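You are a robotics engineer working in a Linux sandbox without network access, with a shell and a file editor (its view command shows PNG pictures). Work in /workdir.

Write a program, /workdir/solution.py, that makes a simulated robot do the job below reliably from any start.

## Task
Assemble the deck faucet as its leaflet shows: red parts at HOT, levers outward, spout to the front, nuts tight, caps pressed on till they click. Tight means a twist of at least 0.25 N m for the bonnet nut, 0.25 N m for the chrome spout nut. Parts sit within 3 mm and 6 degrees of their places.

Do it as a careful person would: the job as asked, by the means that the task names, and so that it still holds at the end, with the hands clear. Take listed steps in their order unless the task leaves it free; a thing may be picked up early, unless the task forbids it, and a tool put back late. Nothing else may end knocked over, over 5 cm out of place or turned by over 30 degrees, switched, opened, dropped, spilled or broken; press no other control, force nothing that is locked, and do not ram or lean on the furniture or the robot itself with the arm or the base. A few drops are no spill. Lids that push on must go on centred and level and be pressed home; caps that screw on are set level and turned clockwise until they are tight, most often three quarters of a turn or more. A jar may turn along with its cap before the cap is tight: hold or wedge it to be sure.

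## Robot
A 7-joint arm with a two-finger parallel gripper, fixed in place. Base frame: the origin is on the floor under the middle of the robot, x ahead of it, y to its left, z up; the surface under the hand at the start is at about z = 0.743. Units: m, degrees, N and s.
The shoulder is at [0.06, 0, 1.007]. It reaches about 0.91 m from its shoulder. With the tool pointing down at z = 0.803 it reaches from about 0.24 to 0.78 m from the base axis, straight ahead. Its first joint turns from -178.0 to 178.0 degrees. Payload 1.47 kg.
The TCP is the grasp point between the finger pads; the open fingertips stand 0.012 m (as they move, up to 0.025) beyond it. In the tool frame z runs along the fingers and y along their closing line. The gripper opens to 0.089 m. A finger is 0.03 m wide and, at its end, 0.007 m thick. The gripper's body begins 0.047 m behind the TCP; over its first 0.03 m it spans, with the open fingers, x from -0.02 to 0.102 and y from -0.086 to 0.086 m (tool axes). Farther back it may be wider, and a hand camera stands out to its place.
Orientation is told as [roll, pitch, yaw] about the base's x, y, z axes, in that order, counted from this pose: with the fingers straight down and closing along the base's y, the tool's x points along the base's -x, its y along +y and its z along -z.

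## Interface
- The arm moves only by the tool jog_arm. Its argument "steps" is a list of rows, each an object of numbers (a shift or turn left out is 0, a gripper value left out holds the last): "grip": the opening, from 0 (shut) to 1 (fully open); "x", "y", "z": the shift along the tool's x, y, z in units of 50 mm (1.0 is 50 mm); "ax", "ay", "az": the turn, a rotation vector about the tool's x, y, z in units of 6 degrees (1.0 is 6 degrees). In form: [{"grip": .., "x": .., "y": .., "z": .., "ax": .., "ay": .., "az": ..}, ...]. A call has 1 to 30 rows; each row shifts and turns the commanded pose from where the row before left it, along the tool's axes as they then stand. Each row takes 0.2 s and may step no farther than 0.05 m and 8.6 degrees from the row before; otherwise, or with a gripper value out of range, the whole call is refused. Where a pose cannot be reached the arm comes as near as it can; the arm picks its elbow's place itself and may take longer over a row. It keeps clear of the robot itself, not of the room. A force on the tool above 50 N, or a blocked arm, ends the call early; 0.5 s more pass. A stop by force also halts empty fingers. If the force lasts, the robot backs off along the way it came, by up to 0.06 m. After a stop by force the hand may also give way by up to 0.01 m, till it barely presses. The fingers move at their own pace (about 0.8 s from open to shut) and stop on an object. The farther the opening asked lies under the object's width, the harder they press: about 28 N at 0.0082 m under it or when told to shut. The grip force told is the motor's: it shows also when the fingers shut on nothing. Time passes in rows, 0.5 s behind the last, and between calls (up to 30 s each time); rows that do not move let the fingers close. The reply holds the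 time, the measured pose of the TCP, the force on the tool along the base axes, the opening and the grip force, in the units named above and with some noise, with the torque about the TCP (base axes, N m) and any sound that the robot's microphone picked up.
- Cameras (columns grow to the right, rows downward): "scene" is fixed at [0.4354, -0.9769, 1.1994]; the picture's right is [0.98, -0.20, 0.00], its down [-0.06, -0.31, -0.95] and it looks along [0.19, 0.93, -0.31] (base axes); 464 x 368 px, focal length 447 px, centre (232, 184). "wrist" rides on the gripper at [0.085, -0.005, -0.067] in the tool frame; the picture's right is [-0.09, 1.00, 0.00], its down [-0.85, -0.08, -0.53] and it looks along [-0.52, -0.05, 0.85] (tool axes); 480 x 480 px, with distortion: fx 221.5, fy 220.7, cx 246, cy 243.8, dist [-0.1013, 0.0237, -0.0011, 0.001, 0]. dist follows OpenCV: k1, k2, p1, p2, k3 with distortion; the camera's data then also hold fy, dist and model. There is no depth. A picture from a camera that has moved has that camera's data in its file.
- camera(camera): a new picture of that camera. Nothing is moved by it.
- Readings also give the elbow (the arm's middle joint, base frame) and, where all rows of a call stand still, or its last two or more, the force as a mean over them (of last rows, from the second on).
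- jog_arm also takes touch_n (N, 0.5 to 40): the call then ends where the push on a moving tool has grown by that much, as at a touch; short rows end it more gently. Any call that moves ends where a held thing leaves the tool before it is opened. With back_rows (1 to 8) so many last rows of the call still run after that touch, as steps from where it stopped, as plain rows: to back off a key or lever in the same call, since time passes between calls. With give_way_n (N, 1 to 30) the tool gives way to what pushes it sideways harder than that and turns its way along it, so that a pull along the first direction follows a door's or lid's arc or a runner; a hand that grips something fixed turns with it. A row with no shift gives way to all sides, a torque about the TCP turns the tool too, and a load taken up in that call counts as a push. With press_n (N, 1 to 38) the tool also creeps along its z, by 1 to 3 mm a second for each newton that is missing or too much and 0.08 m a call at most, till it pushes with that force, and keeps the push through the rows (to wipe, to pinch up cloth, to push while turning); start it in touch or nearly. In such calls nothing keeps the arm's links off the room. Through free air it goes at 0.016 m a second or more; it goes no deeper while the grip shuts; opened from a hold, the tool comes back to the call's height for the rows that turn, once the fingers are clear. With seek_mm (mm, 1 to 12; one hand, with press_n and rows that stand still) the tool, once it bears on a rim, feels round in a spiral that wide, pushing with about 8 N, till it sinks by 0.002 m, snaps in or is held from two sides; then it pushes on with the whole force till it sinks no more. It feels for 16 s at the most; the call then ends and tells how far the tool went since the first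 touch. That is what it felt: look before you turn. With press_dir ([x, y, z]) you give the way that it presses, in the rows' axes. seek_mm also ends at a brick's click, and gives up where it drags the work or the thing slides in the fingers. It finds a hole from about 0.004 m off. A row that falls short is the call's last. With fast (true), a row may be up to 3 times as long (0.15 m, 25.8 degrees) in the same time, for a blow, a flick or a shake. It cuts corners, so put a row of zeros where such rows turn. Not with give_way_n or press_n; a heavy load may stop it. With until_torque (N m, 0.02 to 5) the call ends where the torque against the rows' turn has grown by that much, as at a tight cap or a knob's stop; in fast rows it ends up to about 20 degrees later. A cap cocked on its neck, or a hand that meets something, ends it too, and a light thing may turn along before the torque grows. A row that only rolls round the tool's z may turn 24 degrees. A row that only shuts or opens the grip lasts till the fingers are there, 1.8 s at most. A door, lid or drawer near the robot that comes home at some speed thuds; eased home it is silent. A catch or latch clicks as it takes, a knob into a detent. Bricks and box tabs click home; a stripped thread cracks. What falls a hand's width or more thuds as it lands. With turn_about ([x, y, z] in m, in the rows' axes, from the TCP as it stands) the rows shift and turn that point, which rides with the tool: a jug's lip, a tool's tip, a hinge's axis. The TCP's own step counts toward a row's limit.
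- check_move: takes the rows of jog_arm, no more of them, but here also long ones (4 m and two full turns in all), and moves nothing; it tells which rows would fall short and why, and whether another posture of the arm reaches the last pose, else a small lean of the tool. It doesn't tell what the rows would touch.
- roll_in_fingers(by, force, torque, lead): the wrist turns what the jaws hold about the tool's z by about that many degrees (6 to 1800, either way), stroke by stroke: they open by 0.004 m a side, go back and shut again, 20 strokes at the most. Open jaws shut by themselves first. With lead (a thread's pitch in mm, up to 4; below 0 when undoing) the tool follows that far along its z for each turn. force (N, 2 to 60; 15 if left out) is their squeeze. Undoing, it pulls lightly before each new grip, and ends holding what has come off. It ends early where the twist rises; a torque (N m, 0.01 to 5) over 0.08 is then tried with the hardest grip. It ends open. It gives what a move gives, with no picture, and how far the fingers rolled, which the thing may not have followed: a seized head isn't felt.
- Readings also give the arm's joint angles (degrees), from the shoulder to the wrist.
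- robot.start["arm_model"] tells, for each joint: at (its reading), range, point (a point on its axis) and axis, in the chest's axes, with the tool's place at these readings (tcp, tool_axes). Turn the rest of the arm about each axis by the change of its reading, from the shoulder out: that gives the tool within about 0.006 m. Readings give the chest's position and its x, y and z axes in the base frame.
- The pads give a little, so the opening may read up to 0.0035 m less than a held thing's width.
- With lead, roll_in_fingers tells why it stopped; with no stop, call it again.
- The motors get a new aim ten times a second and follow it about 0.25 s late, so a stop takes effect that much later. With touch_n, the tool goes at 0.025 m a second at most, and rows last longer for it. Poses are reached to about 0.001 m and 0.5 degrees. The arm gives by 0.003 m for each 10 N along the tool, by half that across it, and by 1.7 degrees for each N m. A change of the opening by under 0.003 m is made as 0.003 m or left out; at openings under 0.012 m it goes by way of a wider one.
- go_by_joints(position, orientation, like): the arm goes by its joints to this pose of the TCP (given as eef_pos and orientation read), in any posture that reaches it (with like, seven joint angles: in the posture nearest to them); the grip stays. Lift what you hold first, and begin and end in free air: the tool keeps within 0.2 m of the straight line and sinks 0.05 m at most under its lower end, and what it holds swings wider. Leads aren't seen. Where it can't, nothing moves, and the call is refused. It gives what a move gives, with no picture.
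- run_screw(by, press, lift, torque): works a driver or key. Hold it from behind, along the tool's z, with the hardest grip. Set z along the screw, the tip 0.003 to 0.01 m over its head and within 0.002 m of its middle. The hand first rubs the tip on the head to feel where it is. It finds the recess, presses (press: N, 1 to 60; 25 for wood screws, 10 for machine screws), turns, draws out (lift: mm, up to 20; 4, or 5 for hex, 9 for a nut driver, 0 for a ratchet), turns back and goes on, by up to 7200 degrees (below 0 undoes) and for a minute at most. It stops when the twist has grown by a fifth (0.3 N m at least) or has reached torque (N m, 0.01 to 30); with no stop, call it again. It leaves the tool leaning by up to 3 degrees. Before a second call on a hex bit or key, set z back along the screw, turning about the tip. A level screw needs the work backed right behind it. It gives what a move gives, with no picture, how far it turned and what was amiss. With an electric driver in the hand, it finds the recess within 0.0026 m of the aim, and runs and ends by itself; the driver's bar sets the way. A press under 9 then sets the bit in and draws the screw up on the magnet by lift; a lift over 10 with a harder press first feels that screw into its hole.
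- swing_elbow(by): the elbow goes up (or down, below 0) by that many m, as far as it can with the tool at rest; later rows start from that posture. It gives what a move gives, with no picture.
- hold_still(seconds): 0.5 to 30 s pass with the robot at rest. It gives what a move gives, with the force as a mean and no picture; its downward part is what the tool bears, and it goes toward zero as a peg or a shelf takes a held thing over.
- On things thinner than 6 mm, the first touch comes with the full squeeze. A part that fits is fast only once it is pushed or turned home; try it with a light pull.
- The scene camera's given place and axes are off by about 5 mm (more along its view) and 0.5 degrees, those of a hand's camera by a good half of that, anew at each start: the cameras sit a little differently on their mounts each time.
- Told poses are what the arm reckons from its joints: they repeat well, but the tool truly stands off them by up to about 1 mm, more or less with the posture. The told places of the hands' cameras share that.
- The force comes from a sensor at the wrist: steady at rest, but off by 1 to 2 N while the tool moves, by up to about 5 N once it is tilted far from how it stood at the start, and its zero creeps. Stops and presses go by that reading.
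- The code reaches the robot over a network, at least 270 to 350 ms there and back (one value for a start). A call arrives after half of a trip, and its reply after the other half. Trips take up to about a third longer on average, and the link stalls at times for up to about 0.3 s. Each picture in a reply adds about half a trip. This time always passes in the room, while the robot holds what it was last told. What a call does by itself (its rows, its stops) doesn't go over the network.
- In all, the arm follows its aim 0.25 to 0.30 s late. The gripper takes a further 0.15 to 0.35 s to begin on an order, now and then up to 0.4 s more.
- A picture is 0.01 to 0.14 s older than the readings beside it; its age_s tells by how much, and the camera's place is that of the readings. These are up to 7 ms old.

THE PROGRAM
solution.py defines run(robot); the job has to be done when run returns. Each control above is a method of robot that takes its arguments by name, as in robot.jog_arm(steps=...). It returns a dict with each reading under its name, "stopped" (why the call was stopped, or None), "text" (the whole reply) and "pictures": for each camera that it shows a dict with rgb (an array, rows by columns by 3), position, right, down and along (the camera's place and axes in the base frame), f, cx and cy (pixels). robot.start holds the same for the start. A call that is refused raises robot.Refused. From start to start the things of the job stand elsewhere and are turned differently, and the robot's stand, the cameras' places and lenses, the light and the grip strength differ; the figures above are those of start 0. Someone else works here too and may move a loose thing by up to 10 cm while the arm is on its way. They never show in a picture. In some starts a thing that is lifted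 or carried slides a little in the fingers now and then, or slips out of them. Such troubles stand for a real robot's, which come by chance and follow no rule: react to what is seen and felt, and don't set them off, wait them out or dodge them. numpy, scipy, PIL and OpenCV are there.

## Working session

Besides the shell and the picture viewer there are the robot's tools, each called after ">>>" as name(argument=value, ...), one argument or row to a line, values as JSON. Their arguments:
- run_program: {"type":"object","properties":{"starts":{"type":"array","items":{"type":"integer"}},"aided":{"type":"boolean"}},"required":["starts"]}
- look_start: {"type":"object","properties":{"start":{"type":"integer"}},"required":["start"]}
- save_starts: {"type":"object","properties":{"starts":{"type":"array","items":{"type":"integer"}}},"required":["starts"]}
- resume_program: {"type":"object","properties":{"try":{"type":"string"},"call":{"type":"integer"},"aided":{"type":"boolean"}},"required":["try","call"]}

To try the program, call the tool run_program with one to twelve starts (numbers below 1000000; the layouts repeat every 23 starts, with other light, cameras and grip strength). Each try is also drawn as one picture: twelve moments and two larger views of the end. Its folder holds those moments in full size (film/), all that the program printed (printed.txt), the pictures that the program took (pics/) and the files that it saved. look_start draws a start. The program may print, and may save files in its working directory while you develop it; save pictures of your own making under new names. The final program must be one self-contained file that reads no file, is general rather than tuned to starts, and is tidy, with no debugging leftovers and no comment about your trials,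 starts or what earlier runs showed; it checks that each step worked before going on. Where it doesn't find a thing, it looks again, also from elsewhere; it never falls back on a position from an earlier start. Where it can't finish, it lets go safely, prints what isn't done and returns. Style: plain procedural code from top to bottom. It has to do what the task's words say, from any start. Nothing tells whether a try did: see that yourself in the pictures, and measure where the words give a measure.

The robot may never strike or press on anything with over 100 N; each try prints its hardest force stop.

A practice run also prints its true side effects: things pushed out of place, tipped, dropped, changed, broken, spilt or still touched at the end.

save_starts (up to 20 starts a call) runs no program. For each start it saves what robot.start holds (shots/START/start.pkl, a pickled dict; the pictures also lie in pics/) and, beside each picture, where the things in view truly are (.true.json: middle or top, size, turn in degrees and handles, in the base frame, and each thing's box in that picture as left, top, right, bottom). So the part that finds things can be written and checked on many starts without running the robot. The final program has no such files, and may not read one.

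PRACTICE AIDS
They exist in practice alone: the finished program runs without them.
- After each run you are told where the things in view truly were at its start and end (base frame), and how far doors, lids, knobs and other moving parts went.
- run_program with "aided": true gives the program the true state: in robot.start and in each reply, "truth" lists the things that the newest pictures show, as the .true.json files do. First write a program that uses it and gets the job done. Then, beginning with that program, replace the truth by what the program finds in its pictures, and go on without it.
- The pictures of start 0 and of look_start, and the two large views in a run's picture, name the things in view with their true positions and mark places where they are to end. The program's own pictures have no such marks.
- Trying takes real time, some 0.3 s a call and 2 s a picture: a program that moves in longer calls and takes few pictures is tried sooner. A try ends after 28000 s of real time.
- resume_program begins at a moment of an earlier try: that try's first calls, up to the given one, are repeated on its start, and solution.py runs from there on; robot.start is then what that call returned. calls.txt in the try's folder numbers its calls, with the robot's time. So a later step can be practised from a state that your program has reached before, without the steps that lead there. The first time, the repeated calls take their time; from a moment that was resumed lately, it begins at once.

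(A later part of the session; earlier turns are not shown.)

View /workdir/tmp/a.png

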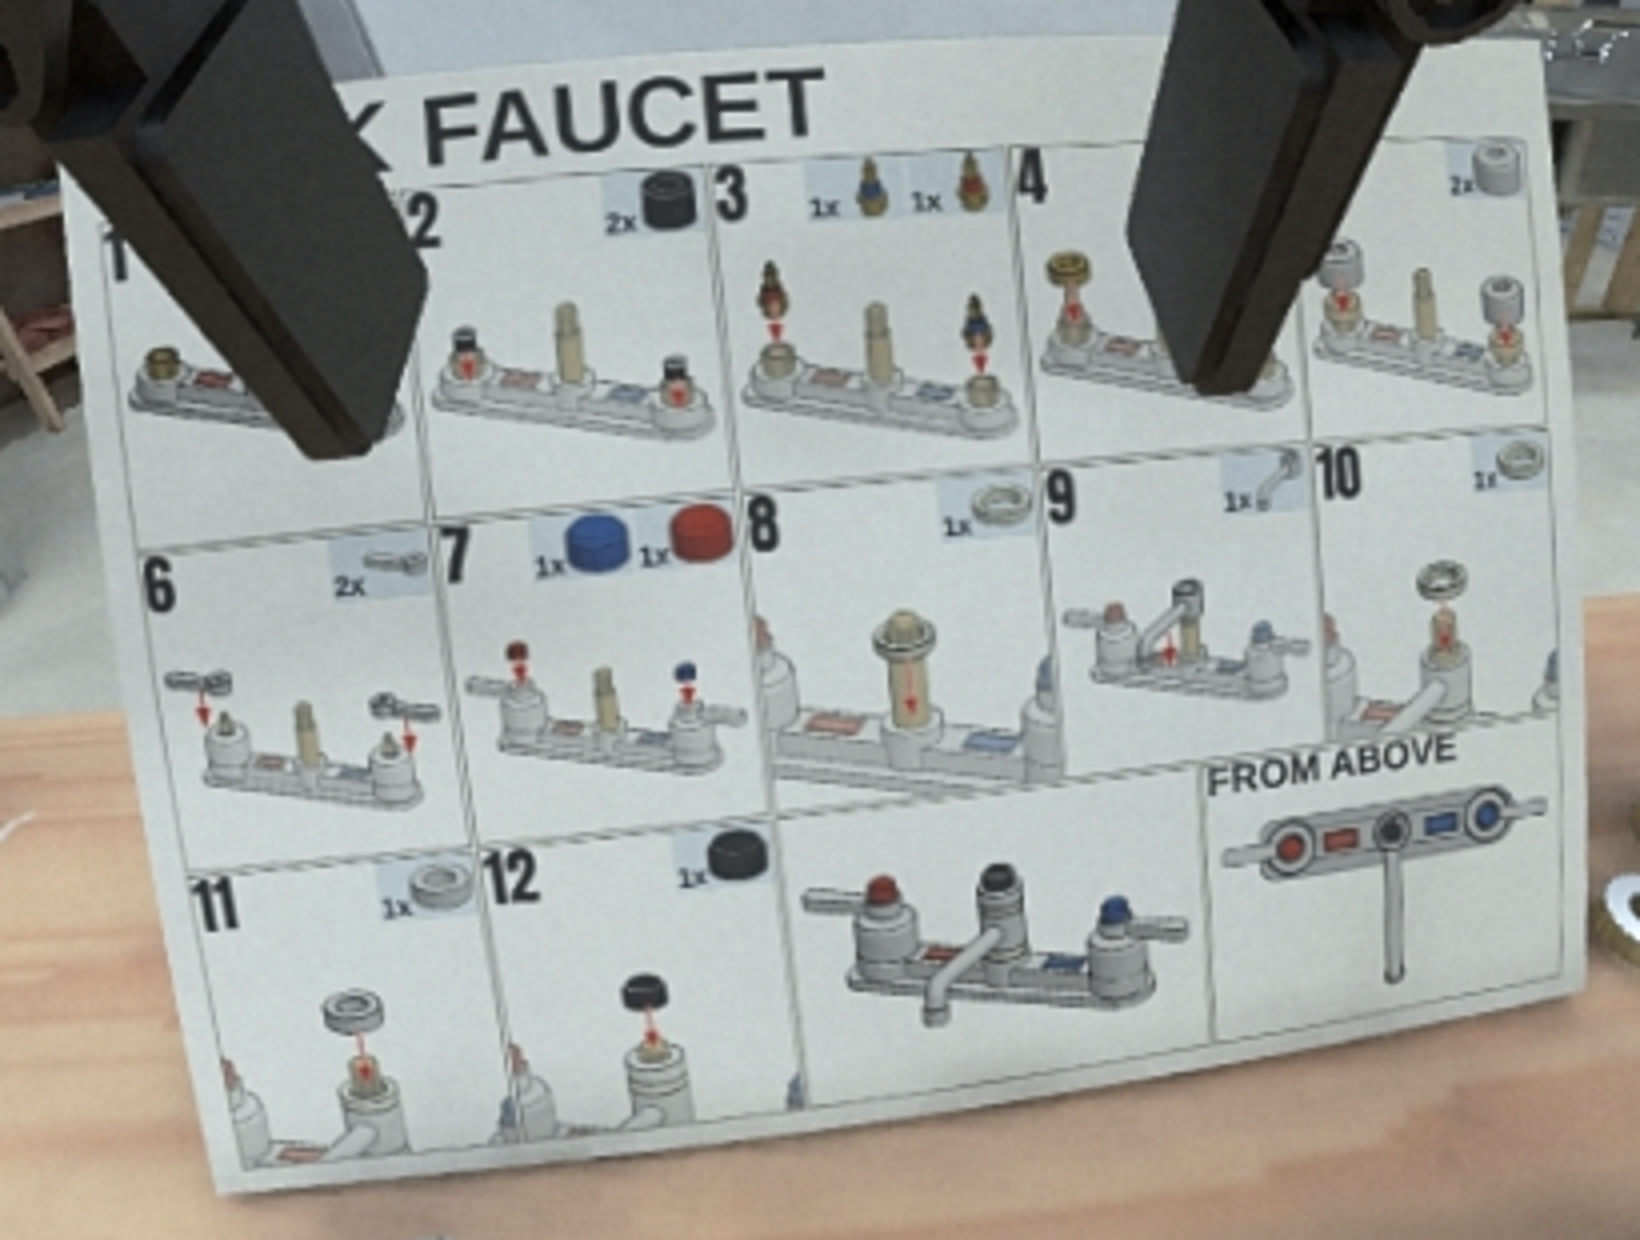

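View /workdir/runs/003_start0/film.png

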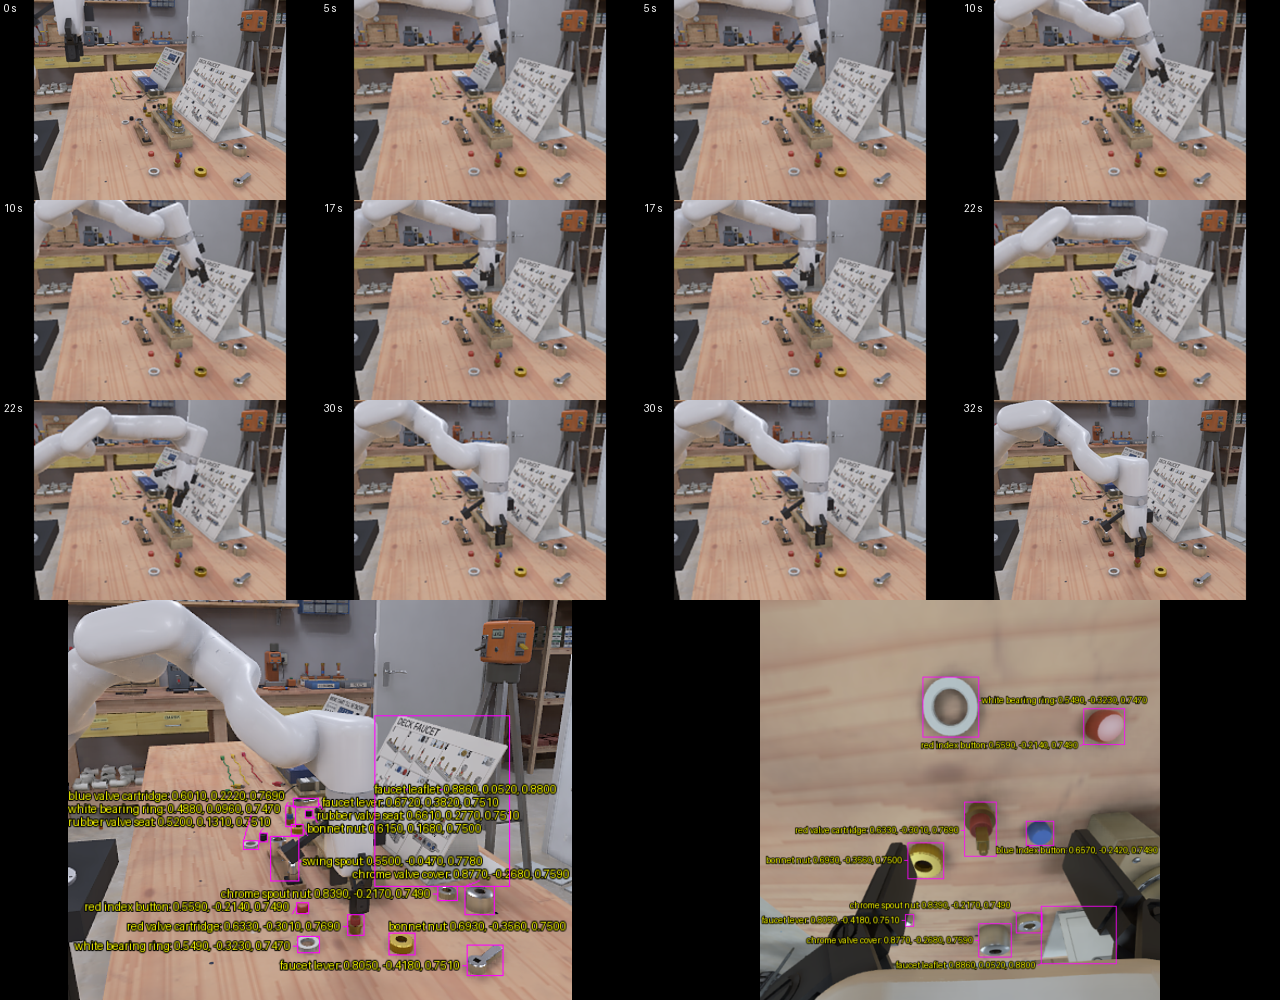

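```bash
cd /workdir && pip list 2>/dev/null | head -50; which gcc g++ cc clang; cat > dev/truth.py <<'EOF'
import json,numpy as np
def things(i):
    T={}
    for c in ('scene','wrist'):
        for t in json.load(open(f'/workdir/shots/{i}/pics/000_{c}.true.json'))['things']: T[(t['name'],tuple(t['centre']))]=t
    return list(T.values())
EOF
python3 -c "
import sys; sys.path.insert(0,'dev')
from truth import *
import collections
N=collections.defaultdict(list)
for i in range(23):
    T=things(i)
    sp=[t for t in T if t['name']=='swing spout'][0]
    s=sp['size'][1]/0.167
    for t in T: N[t['name']].append((np.array(t['size'])/s,t['tilt'],(t['yaw']-sp['yaw']+180)%360-180,np.hypot(t['centre'][0]-0.06,t['centre'][1]),set(t.keys())))
    print(i,'%.3f'%s,T[0]['foot_top_z'][0],sp['foot_top_z'], [(t['name'][-6:],round(np.hypot(t['centre'][0]-0.06,t['centre'][1]),2).item()) for t in T if np.hypot(t['centre'][0]-0.06,t['centre'][1])>0.70])
for n,v in N.items():
    print(n,len(v),np.round(1000*np.mean([a[0] for a in v],0),1),np.round(1000*np.std([a[0] for a in v],0),1),set(a[1] for a in v),'yaw',min(a[2] for a in v),max(a[2] for a in v),'r %.2f %.2f'%(min(a[3] for a in v),max(a[3] for a in v)))
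"
```

```text
0 1.000 0.743 [0.755, 0.801] [(' lever', 0.72), (' cover', 0.86), (' lever', 0.85), ('et nut', 0.73), ('ut nut', 0.81)]
1 0.964 0.74 [0.751, 0.796] [(' lever', 0.84), ('ut nut', 0.76), ('me cap', 0.76)]
2 1.090 0.73 [0.743, 0.794] [('e seat', 0.73), (' lever', 0.7), ('g ring', 0.78), ('g ring', 0.72), (' spout', 0.7), ('button', 0.79), ('ut nut', 0.72)]
3 1.072 0.738 [0.751, 0.801] [(' cover', 0.83), (' lever', 0.86)]
4 0.952 0.736 [0.747, 0.792] [(' cover', 0.77), (' lever', 0.79), ('et nut', 0.71), ('ut nut', 0.75)]
5 1.006 0.74 [0.752, 0.799] [(' lever', 0.75), (' cover', 0.77), (' lever', 0.84), ('ut nut', 0.71)]
6 1.012 0.733 [0.745, 0.792] [(' cover', 0.83), (' lever', 0.78), ('et nut', 0.7), ('ut nut', 0.71)]
7 0.994 0.736 [0.748, 0.795] [('e seat', 0.7), (' cover', 0.75), (' lever', 0.73), ('ut nut', 0.78)]
8 0.994 0.737 [0.749, 0.795] [('tridge', 0.73), (' cover', 0.79), (' lever', 0.71), ('button', 0.71), ('ut nut', 0.81)]
9 0.982 0.75 [0.756, 0.809] [(' lever', 0.78), (' cover', 0.82), ('ut nut', 0.72)]
10 1.066 0.738 [0.751, 0.801] [(' cover', 0.76), (' lever', 0.84), ('et nut', 0.72), ('ut nut', 0.76)]
11 1.006 0.737 [0.749, 0.796] [(' cover', 0.7), (' cover', 0.83), (' lever', 0.74), ('et nut', 0.73), ('ut nut', 0.75)]
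12 1.060 0.75 [0.762, 0.812] [(' lever', 0.75), (' cover', 0.83), (' lever', 0.71), ('et nut', 0.72), ('ut nut', 0.81)]
13 1.036 0.738 [0.75, 0.799] [(' cover', 0.82), ('et nut', 0.7), ('ut nut', 0.75)]
14 0.934 0.746 [0.757, 0.801] [('e seat', 0.72), ('tridge', 0.7), (' cover', 0.82), (' lever', 0.83)]
15 0.982 0.747 [0.759, 0.805] [('tridge', 0.73), (' lever', 0.78), (' cover', 0.79), (' lever', 0.71), ('et nut', 0.72), ('me cap', 0.82)]
16 1.018 0.738 [0.75, 0.797] [(' lever', 0.71), (' cover', 0.74), (' lever', 0.82), ('button', 0.77), ('button', 0.72)]
17 1.066 0.734 [0.746, 0.796] [(' cover', 0.84), (' lever', 0.72), ('button', 0.7), ('ut nut', 0.73)]
18 0.928 0.741 [0.752, 0.795] [(' cover', 0.71), (' lever', 0.79), (' cover', 0.77), ('ut nut', 0.75)]
19 1.054 0.741 [0.753, 0.803] [('tridge', 0.71), (' cover', 0.71), (' cover', 0.83), ('ut nut', 0.81)]
20 1.036 0.75 [0.762, 0.81] [(' cover', 0.79), (' lever', 0.77)]
21 0.988 0.736 [0.748, 0.794] [('tridge', 0.71), (' lever', 0.78), (' lever', 0.81), ('et nut', 0.71), ('et nut', 0.71)]
22 0.994 0.737 [0.749, 0.795] [(' cover', 0.78), (' lever', 0.86), ('et nut', 0.73), ('ut nut', 0.71)]
rubber valve seat 45 [20. 20. 16.] [0.3 0.3 0.2] {0} yaw -138.0 -34.0 r 0.39 0.73
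red valve cartridge 23 [25.9 25.9 53.4] [0.3 0.3 0.3] {0} yaw -94.0 -26.0 r 0.53 0.73
chrome valve cover 46 [48.6 48.6 31.9] [0.3 0.3 0.3] {0} yaw -139.0 -48.0 r 0.58 0.86
faucet lever 46 [78.9 26.6 16. ] [0.4 0.3 0.2] {0} yaw -38.0 41.0 r 0.49 0.86
white bearing ring 46 [35.8 35.8  7.9] [0.3 0.3 0.3] {0} yaw -137.0 -44.0 r 0.38 0.78
blue valve cartridge 23 [25.9 25.9 53.4] [0.3 0.3 0.3] {0} yaw -177.0 -85.0 r 0.46 0.73
swing spout 23 [ 35.8 167.   46.7] [0.3 0.  0.3] {0, 3} yaw 0.0 0.0 r 0.46 0.70
bonnet nut 45 [39.7 39.7 14.9] [0.3 0.3 0.2] {0} yaw -117.0 -47.0 r 0.39 0.73
red index button 23 [21.9 21.9 12.6] [0.3 0.3 0.3] {0} yaw -123.0 -52.0 r 0.45 0.77
blue index button 23 [21.9 21.9 12.6] [0.3 0.3 0.3] {0} yaw -132.0 -53.0 r 0.42 0.79
chrome spout nut 23 [35.8 35.8 12. ] [0.3 0.3 0.2] {0} yaw -139.0 -51.0 r 0.60 0.81
black dome cap 2 [26.7 26.7 15.9] [0.2 0.2 0.4] {0} yaw -98.0 -96.0 r 0.76 0.82which: no gcc in (/usr/local/sbin:/usr/local/bin:/usr/sbin:/usr/bin:/sbin:/bin)
which: no g++ in (/usr/local/sbin:/usr/local/bin:/usr/sbin:/usr/bin:/sbin:/bin)
which: no cc in (/usr/local/sbin:/usr/local/bin:/usr/sbin:/usr/bin:/sbin:/bin)
which: no clang in (/usr/local/sbin:/usr/local/bin:/usr/sbin:/usr/bin:/sbin:/bin)
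```

```bash
cd /workdir && python3 --version; python3 -c "import matplotlib" ; python3 -c "import numba"; python3 -c "import mujoco";  python3 -c "import sklearn"; cat > dev/plot_layouts.py <<'EOF'
import sys; sys.path.insert(0,'dev')
from truth import *
import cv2
col={'rubber':(0,0,0),'red val':(0,0,255),'blue val':(255,0,0),'chrome valve':(150,150,150),'faucet lever':(0,150,0),'white':(200,200,0),'swing':(100,100,100),'bonnet':(0,180,220),'red ind':(120,120,255),'blue ind':(255,150,150),'chrome spout':(200,0,200),'black':(60,60,60)}
W=np.full((4*330,6*330,3),255,np.uint8)
for i in range(23):
    T=things(i)
    sp=[t for t in T if t['name']=='swing spout'][0]
    a=np.radians(sp['yaw']);R=np.array([[np.cos(a),np.sin(a)],[-np.sin(a),np.cos(a)]])
    im=np.full((330,330,3),255,np.uint8)
    k=310
    def px(p):
        q=R@(np.array(p[:2])-sp['centre'][:2]); return (165-q[1]*k,140-q[0]*k)
    for t in T:
        c=[v for n,v in col.items() if t['name'].startswith(n)][0]
        if t['size'][0]==t['size'][1]: cv2.circle(im,tuple(int(v*16) for v in px(t['centre'])),int(t['size'][0]/2*k*16),c,-1,cv2.LINE_AA,4)
        else:
            b=cv2.boxPoints((px(t['centre']),(t['size'][1]*k,t['size'][0]*k),-(t['yaw']-sp['yaw']))); cv2.fillPoly(im,[np.int32(b*16)],c,cv2.LINE_AA,4)
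    cv2.circle(im,tuple(int(v) for v in px([0.06,0])),4,(0,0,0),1)
    cv2.circle(im,tuple(int(v) for v in px([0.06,0])),int(0.71*k),(0,0,0),1)
    cv2.putText(im,str(i),(5,20),0,0.6,(0,0,0));cv2.rectangle(im,(0,0),(329,329),(0,0,0))
    W[330*(i//6):330*(i//6+1),330*(i%6):330*(i%6+1)]=im
cv2.imwrite('tmp/a.png',W)
EOF
python3 dev/plot_layouts.py
```

```text
Python 3.13.15Traceback (most recent call last):
  File "<string>", line 1, in <module>
    import matplotlib
ModuleNotFoundError: No module named 'matplotlib'
Traceback (most recent call last):
  File "<string>", line 1, in <module>
    import numba
ModuleNotFoundError: No module named 'numba'
Traceback (most recent call last):
  File "<string>", line 1, in <module>
    import sklearn
ModuleNotFoundError: No module named 'sklearn'
```

View /workdir/tmp/a.png

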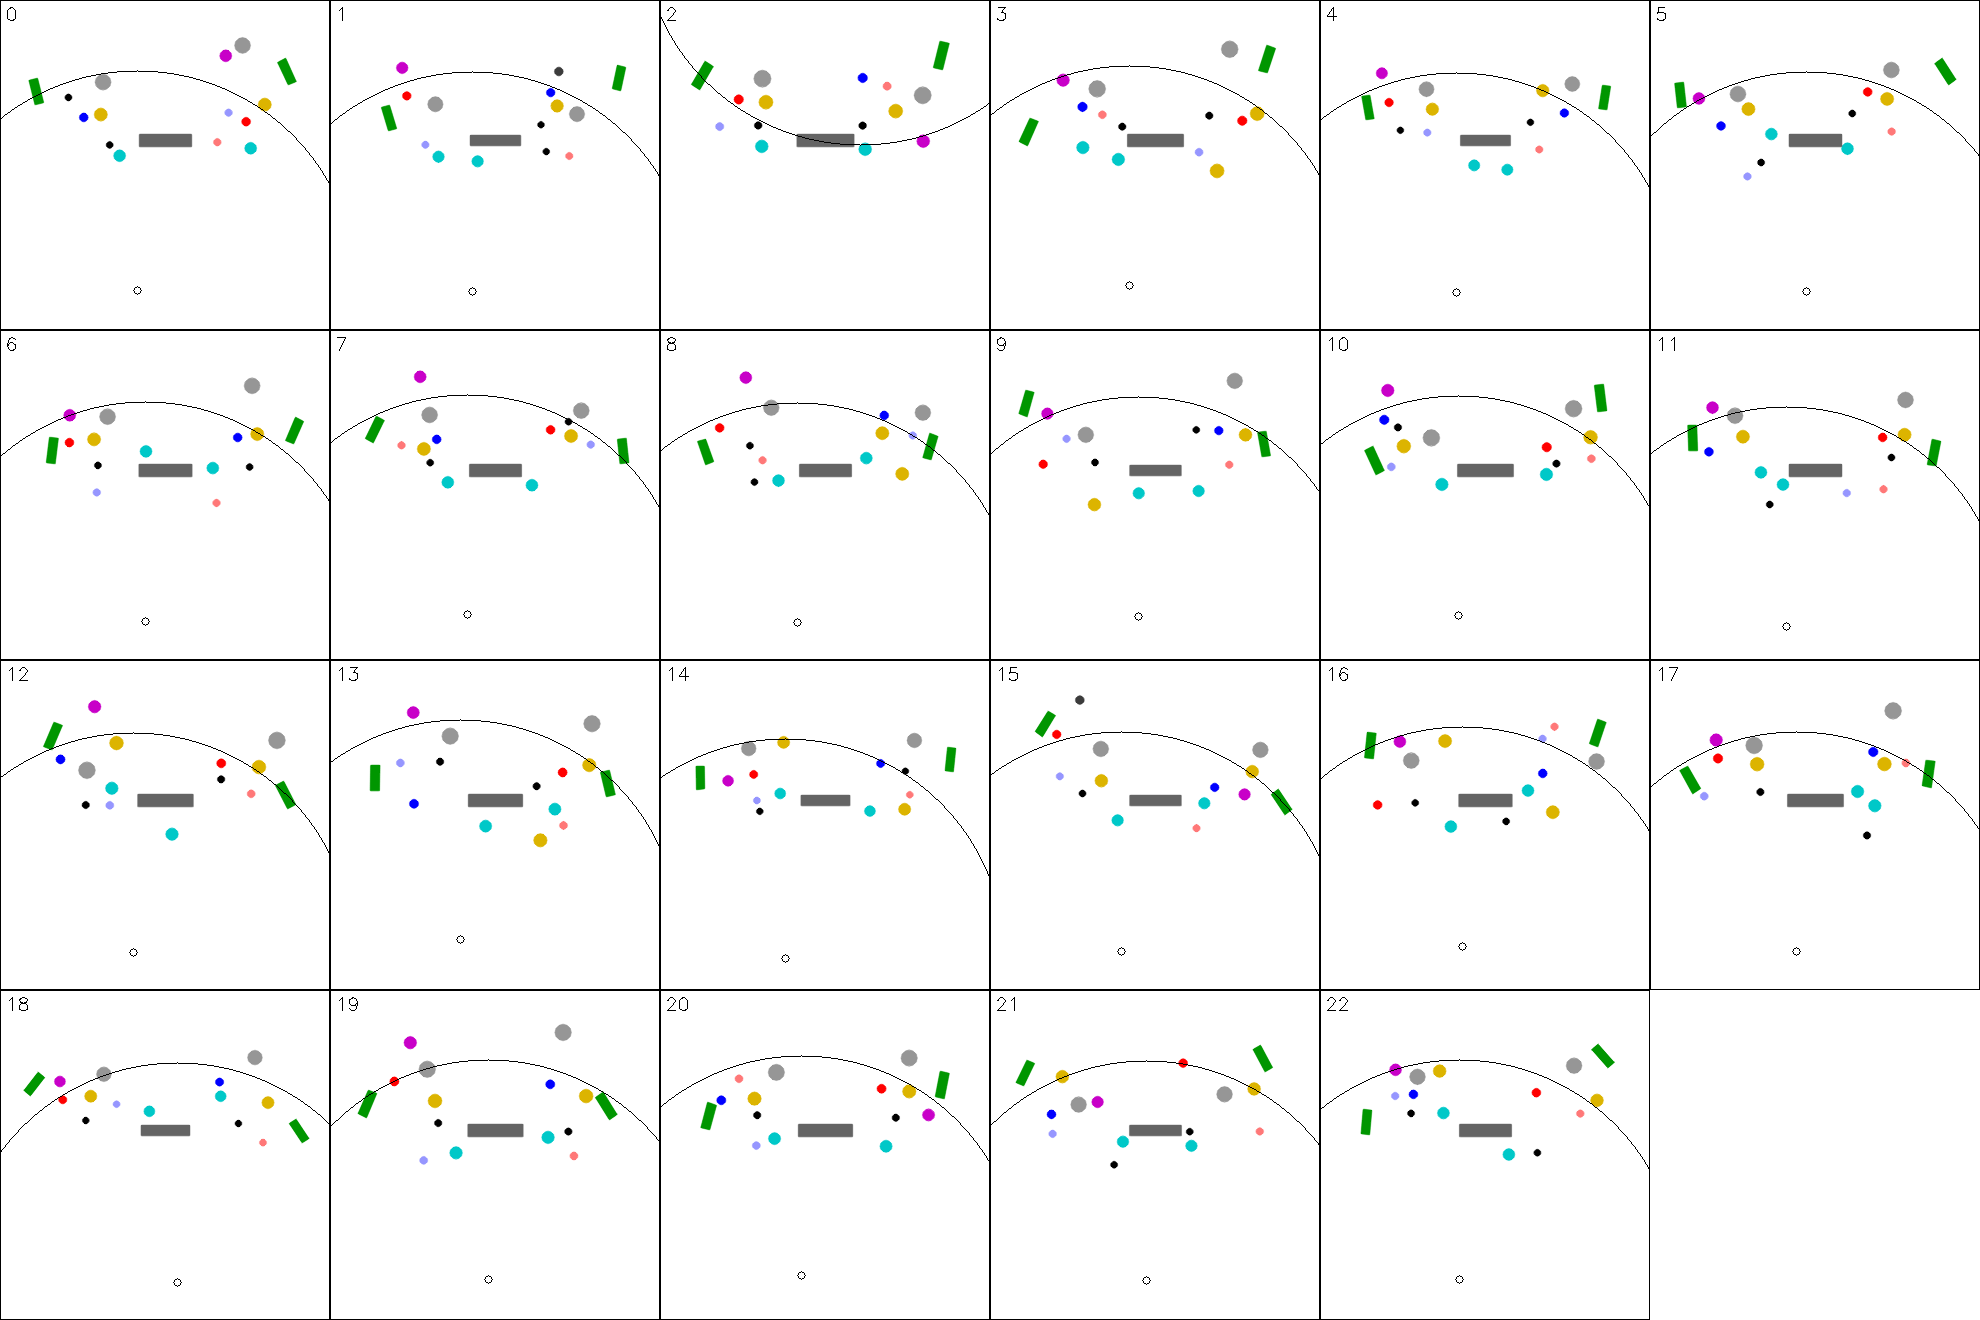

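```bash
cd /workdir && cat > dev/lib0.py <<'EOF'
import numpy as np, cv2, pickle, json, time
from scipy.spatial.transform import Rotation as Rot
np.set_printoptions(precision=4,suppress=True,linewidth=200)
R0 = np.diag([-1.0, 1.0, -1.0])
class S: shots=[]
def rot_of(r): return Rot.from_euler('xyz', r['orientation'], degrees=True).as_matrix() @ R0
def note(r):
    S.r=r; S.p=np.array(r['eef_pos']); S.R=rot_of(r); return r
def init(robot):
    S.robot=robot; note(robot.start)
def down(yaw=0,tilt=0,toward=None):
    a=np.radians(yaw); c,s=np.cos(a),np.sin(a)
    R=np.array([[c,s,0],[s,-c,0],[0,0,-1.]])
    t=np.radians(yaw if toward is None else toward)
    return Rot.from_rotvec(np.radians(tilt)*np.array([np.sin(t),-np.cos(t),0])).as_matrix()@R
def rows_to(p0,Ra,p1,Rb,step=0.045,turn=8.0):
    rv=Rot.from_matrix(Ra.T@Rb).as_rotvec()
    n=max(1,int(np.ceil(max(np.linalg.norm(p1-p0)/step,np.degrees(np.linalg.norm(rv))/turn))))
    rows=[];R=Ra
    for i in range(n):
        d=R.T@(p1-p0)/n/0.05; a=np.degrees(rv)/n/6
        rows.append(dict(x=d[0],y=d[1],z=d[2],ax=a[0],ay=a[1],az=a[2]))
        R=R@Rot.from_rotvec(rv/n).as_matrix()
    return [{k:float(v) for k,v in r.items()} for r in rows]
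def jog(rows,**kw):
    for i in range(0,len(rows),30):
        note(S.robot.jog_arm(steps=rows[i:i+30],**kw))
        if S.r['stopped']: break
    return S.r
def move(p,R=None,grip=None,step=0.045,rest=0,**kw):
    p=np.array(p,float); R=S.R if R is None else R
    rows=rows_to(S.p,S.R,p,R,step)+[{'x':0.0}]*rest
    if grip is not None: rows[0]['grip']=grip
    return jog(rows,**kw)
def brief(tag=''):
    r=S.r
    extra=[l for l in r['text'].split('\n') if l.split(':')[0] not in ('clock','eef_pos','orientation','contact_force','torque','opening','grip_force','joint angles','elbow','chest position','chest axes',"joints allow a turn about the tool's z of")]
    print(tag,'t',r['clock'],r['eef_pos'],r['orientation'],'F',r['contact_force'],'T',r['torque'],'o',r['opening'],r['grip_force'],'q',r['joint angles'],r['stopped'],extra)
def snap(cam='wrist'):
    c=S.robot.camera(camera=cam); p=c['pictures'][cam]
    S.shots.append(dict(pic=p,p=S.p,R=S.R,r={k:v for k,v in S.r.items() if k!='pictures'},truth=c.get('truth'),cam=cam)); return p
def dump(): pickle.dump(S.shots,open('shots.pkl','wb'))
def cam_in_tool():
    w=S.robot.start['pictures']['wrist']; R=rot_of(S.robot.start)
    return R.T@(w['position']-np.array(S.robot.start['eef_pos'])), R.T@np.array([w['right'],w['down'],w['along']]).T
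def camat(c,R):
    cp,cR=cam_in_tool()
    return np.array(c)-R@cp,R
def home(az=0):
    a=np.radians(az)
    R=down(az)
    o=Rot.from_matrix(R@R0).as_euler('xyz',degrees=True)
    note(S.robot.go_by_joints(position=[0.06+0.38*np.cos(a),0.38*np.sin(a),1.12],orientation=list(o),like=[az,-10,0,90,0,80,0]))
EOF
cat dev/lib0.py > solution.py; cat >> solution.py <<'EOF'
def run(robot):
    init(robot)
    t=time.time()
    home(-20); brief('home'); print(time.time()-t)
    def shot(p,R):
        move(p,R); brief('a %s'%np.round(p,4)); move(p,R); brief('b'); snap()
    def up(z=0.95): move([S.p[0],S.p[1],z])
    # valve top views
    shot(*camat([0.695,0.075,1.06],down(5)))
    shot(*camat([0.69,0.075,0.93],down(5)))
    up()
    shot(*camat([0.71,-0.13,1.02],down(5)))
    shot(*camat([0.71,-0.13,0.93],down(5)))
    up()
    shot(*camat([0.66,-0.04,1.02],down(5)))
    shot(*camat([0.55,0.02,0.95],down(5)))
    shot(*camat([0.55,0.02,0.87],down(5)))
    shot(*camat([0.56,-0.09,0.87],down(5)))
    up(0.9)
    shot(*camat([0.633,-0.301,0.96],down(5)))
    shot(*camat([0.633,-0.301,0.85],down(5)))
    shot(*camat([0.665,-0.301,0.85],down(5)))
    up(0.9)
    # side views of cartridge, from the robot's side
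    for yaw in (30,90):
        R=down(yaw,-35); d=np.array([np.cos(np.radians(yaw)),np.sin(np.radians(yaw)),0])
        c=np.array([0.633,-0.301,0.87])+0.09*d
        shot(*camat(c+[0,0,0.08],R)); shot(*camat(c,R)); up(0.92)
    shot([0.77,-0.40,0.86],down(-29,40))
    shot([0.79,-0.41,0.80],down(-29,45))
    shot([0.80,-0.30,0.86],down(-20,45))
    shot([0.83,-0.25,0.82],down(-18,45))
    shot([0.7,-0.25,0.95],down(-18,0))
    shot([0.58,0.22,0.95],down(20,0))
    shot([0.58,0.22,0.83],down(20,0))
    dump()
EOF
```

```text
(no output)
```

>>> run_program(
  starts=[0],
  aided=true,
)

```text
start 0: the program ran to its end; ended at 89 s after 73 calls; force stops 0; side effects: none; picture: runs/005_start0/film.png
truly, at the start (base frame, m): rubber valve seat middle [0.52, 0.131, 0.751], turned -129.0 degrees; red valve cartridge middle [0.633, -0.301, 0.769], turned -86.0 degrees; chrome valve cover middle [0.72, 0.17, 0.759], turned -69.0 degrees; faucet lever middle [0.672, 0.382, 0.751], turned 19.0 degrees; white bearing ring middle [0.488, 0.096, 0.747], turned -87.0 degrees; rubber valve seat middle [0.661, 0.277, 0.751], turned -112.0 degrees; blue valve cartridge middle [0.601, 0.222, 0.769], turned -102.0 degrees; chrome valve cover middle [0.877, -0.268, 0.759], turned -99.0 degrees; faucet lever middle [0.805, -0.418, 0.751], turned 30.0 degrees; white bearing ring middle [0.549, -0.323, 0.747], turned -39.0 degrees; swing spout middle [0.55, -0.047, 0.778], turned 5.0 degrees; bonnet nut middle [0.615, 0.168, 0.75], turned -56.0 degrees; red index button middle [0.559, -0.214, 0.749], turned -90.0 degrees; bonnet nut middle [0.693, -0.356, 0.75], turned -75.0 degrees; blue index button middle [0.657, -0.242, 0.749], turned -104.0 degrees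; chrome spout nut middle [0.839, -0.217, 0.749], turned -55.0 degrees
truly, at the end (base frame, m): rubber valve seat middle [0.52, 0.131, 0.751], turned -129.0 degrees; red valve cartridge middle [0.633, -0.301, 0.769], turned -86.0 degrees; chrome valve cover middle [0.72, 0.17, 0.759], turned -69.0 degrees; faucet lever middle [0.672, 0.382, 0.751], turned 19.0 degrees; white bearing ring middle [0.488, 0.096, 0.747], turned -87.0 degrees; rubber valve seat middle [0.661, 0.277, 0.751], turned -112.0 degrees; blue valve cartridge middle [0.601, 0.222, 0.769], turned -102.0 degrees; chrome valve cover middle [0.877, -0.268, 0.759], turned -99.0 degrees; faucet lever middle [0.805, -0.418, 0.751], turned 30.0 degrees; white bearing ring middle [0.549, -0.323, 0.747], turned -39.0 degrees; swing spout middle [0.55, -0.047, 0.778], turned 5.0 degrees; bonnet nut middle [0.615, 0.168, 0.75], turned -56.0 degrees; red index button middle [0.559, -0.214, 0.749], turned -90.0 degrees; bonnet nut middle [0.693, -0.356, 0.75], turned -75.0 degrees; blue index button middle [0.657, -0.242, 0.749], turned -104.0 degrees; chrome spout nut middle [0.839, -0.217, 0.749], turned -55.0 degrees
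, -34.9, -90.1] F [-0.6, -0.5, -1.6] T [-0.05, -0.06, 0.06] o 0.0887 0.1 q [-3.5, 37.3, -21.6, 92.0, -29.1, 44.0, -89.9] None []
a [ 0.77 -0.4   0.86] t 64.1 [0.7699, -0.4, 0.8612] [0.1, 40.1, 150.9] F [0.4, 0.4, 1.7] T [0.05, 0.2, -0.05] o 0.0887 0.1 q [-18.9, 56.9, -15.0, 67.6, 27.8, 17.9, -17.2] None []
b t 65.2 [0.7703, -0.4001, 0.8596] [0.2, 40.1, 151.1] F [0.4, 0.2, 1.9] T [0.09, 0.22, -0.03] o 0.0887 0.1 q [-19.0, 57.1, -14.9, 67.3, 27.8, 17.8, -17.3] None []
a [ 0.79 -0.41  0.8 ] t 66.9 [0.7905, -0.4098, 0.8019] [-0.2, 45.1, 151.0] F [0.1, 0.4, 2.1] T [0.1, 0.2, -0.04] o 0.0887 0.1 q [-22.1, 68.5, -10.0, 58.5, 28.8, 9.3, -19.7] None []
b t 68.0 [0.79, -0.4101, 0.7985] [-0.1, 44.9, 151.1] F [0.4, -0.1, 2.0] T [0.13, 0.23, -0.01] o 0.0887 0.0 q [-22.3, 68.9, -9.8, 58.2, 28.8, 9.3, -19.8] None []
a [ 0.8  -0.3   0.86] t 70.0 [0.8001, -0.299, 0.8598] [0.5, 45.0, 160.2] F [0.5, 0.4, 2.3] T [0.06, 0.29, -0.05] o 0.0887 0.0 q [-14.4, 52.2, -7.5, 77.9, 32.1, 5.9, -27.2] None []
b t 71.1 [0.8, -0.3003, 0.86] [-0.2, 44.9, 159.7] F [0.4, 0.0, 2.1] T [0.09, 0.25, -0.02] o 0.0887 0.0 q [-14.9, 52.2, -7.0, 77.7, 32.2, 6.2, -27.4] None []
a [ 0.83 -0.25  0.82] t 73.6 [0.8299, -0.2514, 0.82] [-0.3, 44.9, 161.9] F [0.1, 0.3, 2.3] T [0.06, 0.25, -0.04] o 0.0887 0.1 q [-10.5, 59.3, -7.7, 72.1, 31.4, 4.7, -24.0] None []
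b t 75.5 [0.8306, -0.2485, 0.82] [0.5, 44.9, 162.4] F [0.6, 0.1, 2.6] T [0.08, 0.33, -0.04] o 0.0887 0.1 q [-9.6, 59.3, -8.7, 72.3, 31.2, 4.5, -23.4] None []
a [ 0.7  -0.25  0.95] t 78.0 [0.6994, -0.25, 0.9499] [-0.1, 0.3, 162.1] F [0.0, 0.7, 0.1] T [-0.1, -0.01, 0.02] o 0.0887 0.1 q [-12.7, 52.7, -21.5, 43.4, 17.2, 85.9, -9.4] None []
b t 79.0 [0.6987, -0.2508, 0.9494] [-0.2, 0.0, 162.0] F [0.1, -0.2, 0.1] T [0.02, 0.01, 0.01] o 0.0887 0.1 q [-13.0, 53.1, -21.4, 42.6, 17.2, 86.4, -9.3] None []
a [0.58 0.22 0.95] t 83.3 [0.5821, 0.2189, 0.9489] [0.2, 0.0, -160.3] F [0.3, -0.1, 0.2] T [0.01, 0.05, 0.01] o 0.0887 0.1 q [30.6, 19.5, -9.1, 95.0, 3.1, 65.8, 1.0] None []
b t 85.2 [0.5796, 0.2218, 0.95] [-0.1, -0.4, -159.8] F [0.0, 0.2, -0.1] T [-0.04, 0.01, 0.01] o 0.0887 0.1 q [30.6, 19.5, -8.9, 94.7, 3.3, 66.5, 0.7] None []
a [0.58 0.22 0.83] t 87.1 [0.5807, 0.2198, 0.8312] [-0.2, 0.1, -159.8] F [-0.1, 0.3, 0.3] T [-0.06, -0.02, 0.01] o 0.0887 0.1 q [29.5, 27.2, -7.5, 104.1, 4.8, 49.0, -0.5] None []
b t 88.2 [0.5802, 0.2194, 0.8296] [0.2, -0.2, -160.4] F [-0.1, 0.1, 0.3] T [-0.02, 0.0, 0.01] o 0.0887 0.1 q [29.9, 27.4, -7.8, 103.9, 4.4, 49.2, 0.4] None []
```

```bash
cd /workdir; cut -c1-150 runs/005_start0/printed.txt | head -32; cat > dev/sheet.py <<'EOF'
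import sys,glob,numpy as np,cv2
# usage: sheet.py rundir idxs(comma or a-b) [cols] [crop x0,y0,x1,y1] [scale]
run=sys.argv[1]
if not run.startswith('runs'): run=glob.glob(f'/workdir/runs/{int(run):03d}_*')[0]
f=sorted(glob.glob(run+'/pics/*wrist.png'),key=lambda s:int(s.split('/')[-1].split('_')[0]))[1:]
idx=[]
for a in sys.argv[2].split(','):
    if '-' in a: u,v=a.split('-'); idx+=list(range(int(u),min(int(v)+1,len(f))))
    else: idx.append(int(a))
cols=int(sys.argv[3]) if len(sys.argv)>3 else 4
crop=[int(v) for v in sys.argv[4].split(',')] if len(sys.argv)>4 else [0,0,480,480]
k=float(sys.argv[5]) if len(sys.argv)>5 else 1
ims=[]
for i in idx:
    im=cv2.imread(f[i])[crop[1]:crop[3],crop[0]:crop[2]]
    im=cv2.resize(im,None,fx=k,fy=k,interpolation=cv2.INTER_CUBIC if k>1 else cv2.INTER_AREA)
    cv2.putText(im,str(i),(3,16),0,0.55,(0,255,0),2); ims.append(im)
while len(ims)%cols: ims.append(ims[0]*0)
cv2.imwrite('/workdir/tmp/s.png',np.vstack([np.hstack(ims[i:i+cols]) for i in range(0,len(ims),cols)]))
print(len(f),'pictures')
EOF
python3 dev/sheet.py 5 0-11
```

```text
home t 3.6 [0.4174, -0.1295, 1.1201] [-0.2, 0.1, 159.9] F [0.0, 0.0, 0.1] T [-0.02, -0.01, 0.0] o 0.0887 0.1 q [-18.8, -18.1, -1.0, 110.2, -0.1, 87.8,
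1.7292537689208984
a [0.61   0.0637 0.9943] t 5.8 [0.6089, 0.0639, 0.9936] [0.1, -0.4, -175.0] F [-0.4, -0.6, 1.0] T [0.09, -0.06, 0.01] o 0.0887 0.1 q [-4.4, 15.9, 12.8
b t 6.9 [0.6097, 0.0632, 0.9943] [0.2, 0.1, -175.1] F [0.1, -0.2, 0.1] T [0.02, 0.01, 0.0] o 0.0887 0.0 q [-4.4, 15.5, 12.8, 93.3, -3.8, 71.5, 4.2] No
a [0.605  0.0637 0.8643] t 8.8 [0.6063, 0.0644, 0.8646] [-0.3, 0.1, -174.6] F [0.6, -0.1, 0.2] T [0.0, 0.07, 0.0] o 0.0887 0.0 q [-4.0, 21.8, 11.8, 10
b t 9.9 [0.6046, 0.0635, 0.8641] [0.2, -0.1, -175.1] F [-0.1, 0.0, 0.1] T [0.0, -0.01, 0.01] o 0.0887 0.0 q [-3.7, 21.6, 11.6, 106.8, -5.6, 52.2, 5.6]
a [ 0.625  -0.1413  0.9543] t 13.4 [0.6256, -0.1411, 0.9545] [0.0, -0.1, -175.0] F [0.2, 0.4, -0.3] T [-0.06, 0.02, 0.0] o 0.0887 0.1 q [-17.6, 22.6, 
b t 14.5 [0.6253, -0.142, 0.9544] [-0.3, 0.1, -175.0] F [0.0, -0.3, 0.1] T [0.04, -0.01, 0.01] o 0.0887 0.0 q [-17.9, 22.5, 4.5, 89.6, -1.5, 68.0, -18
a [ 0.625  -0.1413  0.8643] t 16.4 [0.6252, -0.1419, 0.8639] [0.2, 0.1, -175.1] F [0.1, 0.1, -0.1] T [-0.03, 0.0, 0.0] o 0.0887 0.1 q [-19.5, 27.4, 6.
b t 17.5 [0.6241, -0.1405, 0.8646] [0.2, 0.1, -175.1] F [-0.1, -0.4, -0.2] T [0.05, -0.02, 0.0] o 0.0887 0.1 q [-19.5, 27.1, 6.5, 98.1, -3.8, 54.9, -1
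a [ 0.575  -0.0513  0.9543] t 20.8 [0.575, -0.0515, 0.9557] [-0.4, 0.0, -174.9] F [0.2, -0.2, 0.0] T [0.02, 0.02, 0.0] o 0.0887 0.1 q [-14.8, 9.8, 9.5
b t 21.8 [0.5753, -0.0514, 0.9537] [0.1, -0.2, -174.9] F [0.0, -0.2, 0.3] T [0.03, 0.0, 0.01] o 0.0887 0.1 q [-14.5, 10.1, 9.5, 106.9, -2.0, 63.4, -9.
a [0.465  0.0087 0.8843] t 24.0 [0.4645, 0.0089, 0.8838] [0.2, 0.2, -175.0] F [-0.1, -0.4, 0.1] T [0.06, -0.01, 0.0] o 0.0887 0.0 q [-11.1, -6.0, 12.3
b t 25.0 [0.4659, 0.0081, 0.884] [0.2, 0.1, -175.1] F [-0.1, 0.1, 0.0] T [-0.02, -0.01, 0.01] o 0.0887 0.1 q [-11.2, -5.6, 12.3, 137.8, 1.4, 47.6, -4.
a [0.465  0.0087 0.8043] t 26.7 [0.4647, 0.0096, 0.8051] [-0.5, -0.2, -175.1] F [0.0, -0.2, 0.1] T [0.03, -0.01, 0.02] o 0.0887 0.0 q [-10.9, 4.8, 12.
b t 27.8 [0.4651, 0.0085, 0.8032] [0.2, 0.1, -175.0] F [0.1, 0.0, 0.0] T [-0.02, 0.01, 0.01] o 0.0887 0.0 q [-10.7, 4.9, 11.8, 142.1, -2.2, 32.9, -2.1
a [ 0.475  -0.1013  0.8043] t 29.7 [0.4748, -0.1009, 0.8048] [0.0, 0.2, -175.0] F [-0.1, 0.3, 0.3] T [-0.05, -0.02, 0.0] o 0.0887 0.1 q [-18.9, 8.0, 5
b t 30.8 [0.4752, -0.101, 0.8037] [0.0, -0.3, -175.0] F [0.1, 0.0, 0.2] T [-0.01, 0.02, 0.01] o 0.0887 0.0 q [-18.8, 8.4, 5.1, 137.1, -1.5, 34.8, -17.
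a [ 0.548  -0.3123  0.8943] t 34.5 [0.5495, -0.3128, 0.8937] [-0.2, 0.0, -174.9] F [0.2, 0.1, 0.3] T [-0.01, 0.02, 0.0] o 0.0887 0.1 q [-31.8, 25.1, -
b t 35.6 [0.5476, -0.3128, 0.8946] [0.0, 0.0, -174.9] F [-0.1, 0.1, 0.1] T [-0.02, -0.01, 0.0] o 0.0887 0.0 q [-31.8, 24.6, -1.1, 96.4, 0.6, 59.0, -38
a [ 0.548  -0.3123  0.7843] t 37.5 [0.548, -0.3125, 0.7844] [0.0, 0.0, -175.0] F [-0.2, -0.4, 0.2] T [0.05, -0.04, 0.01] o 0.0887 0.0 q [-31.7, 34.1, 
b t 38.6 [0.5476, -0.3122, 0.7844] [0.0, 0.0, -174.9] F [-0.1, -0.1, -0.1] T [0.01, -0.02, 0.01] o 0.0887 0.0 q [-31.7, 34.0, -1.1, 101.4, 0.9, 44.6, 
a [ 0.58   -0.3123  0.7843] t 40.2 [0.5801, -0.3117, 0.7842] [-0.1, 0.0, -174.9] F [-0.4, -0.1, 0.1] T [0.01, -0.05, 0.01] o 0.0887 0.1 q [-30.3, 38.7
b t 41.5 [0.5798, -0.3122, 0.7844] [0.2, 0.0, -175.2] F [-0.5, 0.1, -0.3] T [-0.02, -0.07, 0.01] o 0.0887 0.1 q [-30.1, 38.6, -1.0, 93.5, 0.7, 47.8, -
a [ 0.6194 -0.3133  0.9453] t 45.3 [0.6097, -0.3127, 0.9345] [1.6, -26.4, -156.9] F [-0.9, -0.6, -2.7] T [0.02, 0.06, 0.0] o 0.0887 0.1 q [-19.9, 64.6
b t 46.3 [0.6097, -0.3126, 0.9346] [1.5, -26.6, -156.4] F [-1.1, -0.9, -2.4] T [0.05, 0.01, -0.01] o 0.0887 0.0 q [-19.4, 63.8, -8.6, 25.0, -13.5, 108
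a [ 0.6194 -0.3133  0.8653] t 48.5 [0.6105, -0.3115, 0.9114] [1.3, -29.6, -154.5] F [-1.4, -0.9, -2.5] T [0.04, 0.02, -0.01] o 0.0887 0.1 q [-18.0, 67
b t 49.8 [0.6114, -0.3105, 0.8979] [0.9, -30.8, -153.3] F [-1.0, -0.3, -2.6] T [-0.03, 0.06, 0.03] o 0.0887 0.0 q [-17.5, 68.3, -11.8, 24.0, -13.5, 10
a [ 0.6368 -0.3189  0.9453] t 54.1 [0.6375, -0.3184, 0.9449] [0.3, -35.0, -90.1] F [-0.6, -0.6, -1.5] T [-0.04, -0.05, 0.05] o 0.0887 0.1 q [-3.0, 31.
b t 55.1 [0.6359, -0.3196, 0.9449] [-0.4, -34.9, -89.8] F [-0.5, -0.7, -1.6] T [-0.02, -0.04, 0.04] o 0.0887 0.0 q [-3.1, 31.4, -21.6, 88.1, -27.3, 52
a [ 0.6368 -0.3189  0.8653] t 57.0 [0.6373, -0.319, 0.8654] [0.0, -34.9, -90.1] F [-0.5, -0.5, -1.4] T [-0.03, -0.05, 0.05] o 0.0887 0.1 q [-3.5, 37.4
b t 58.1 [0.6374, -0.319, 0.8658] [0.0, -34.9, -90.1] F [-0.6, -0.5, -1.6] T [-0.05, -0.06, 0.06] o 0.0887 0.1 q [-3.5, 37.3, -21.6, 92.0, -29.1, 44.0
22 pictures
```

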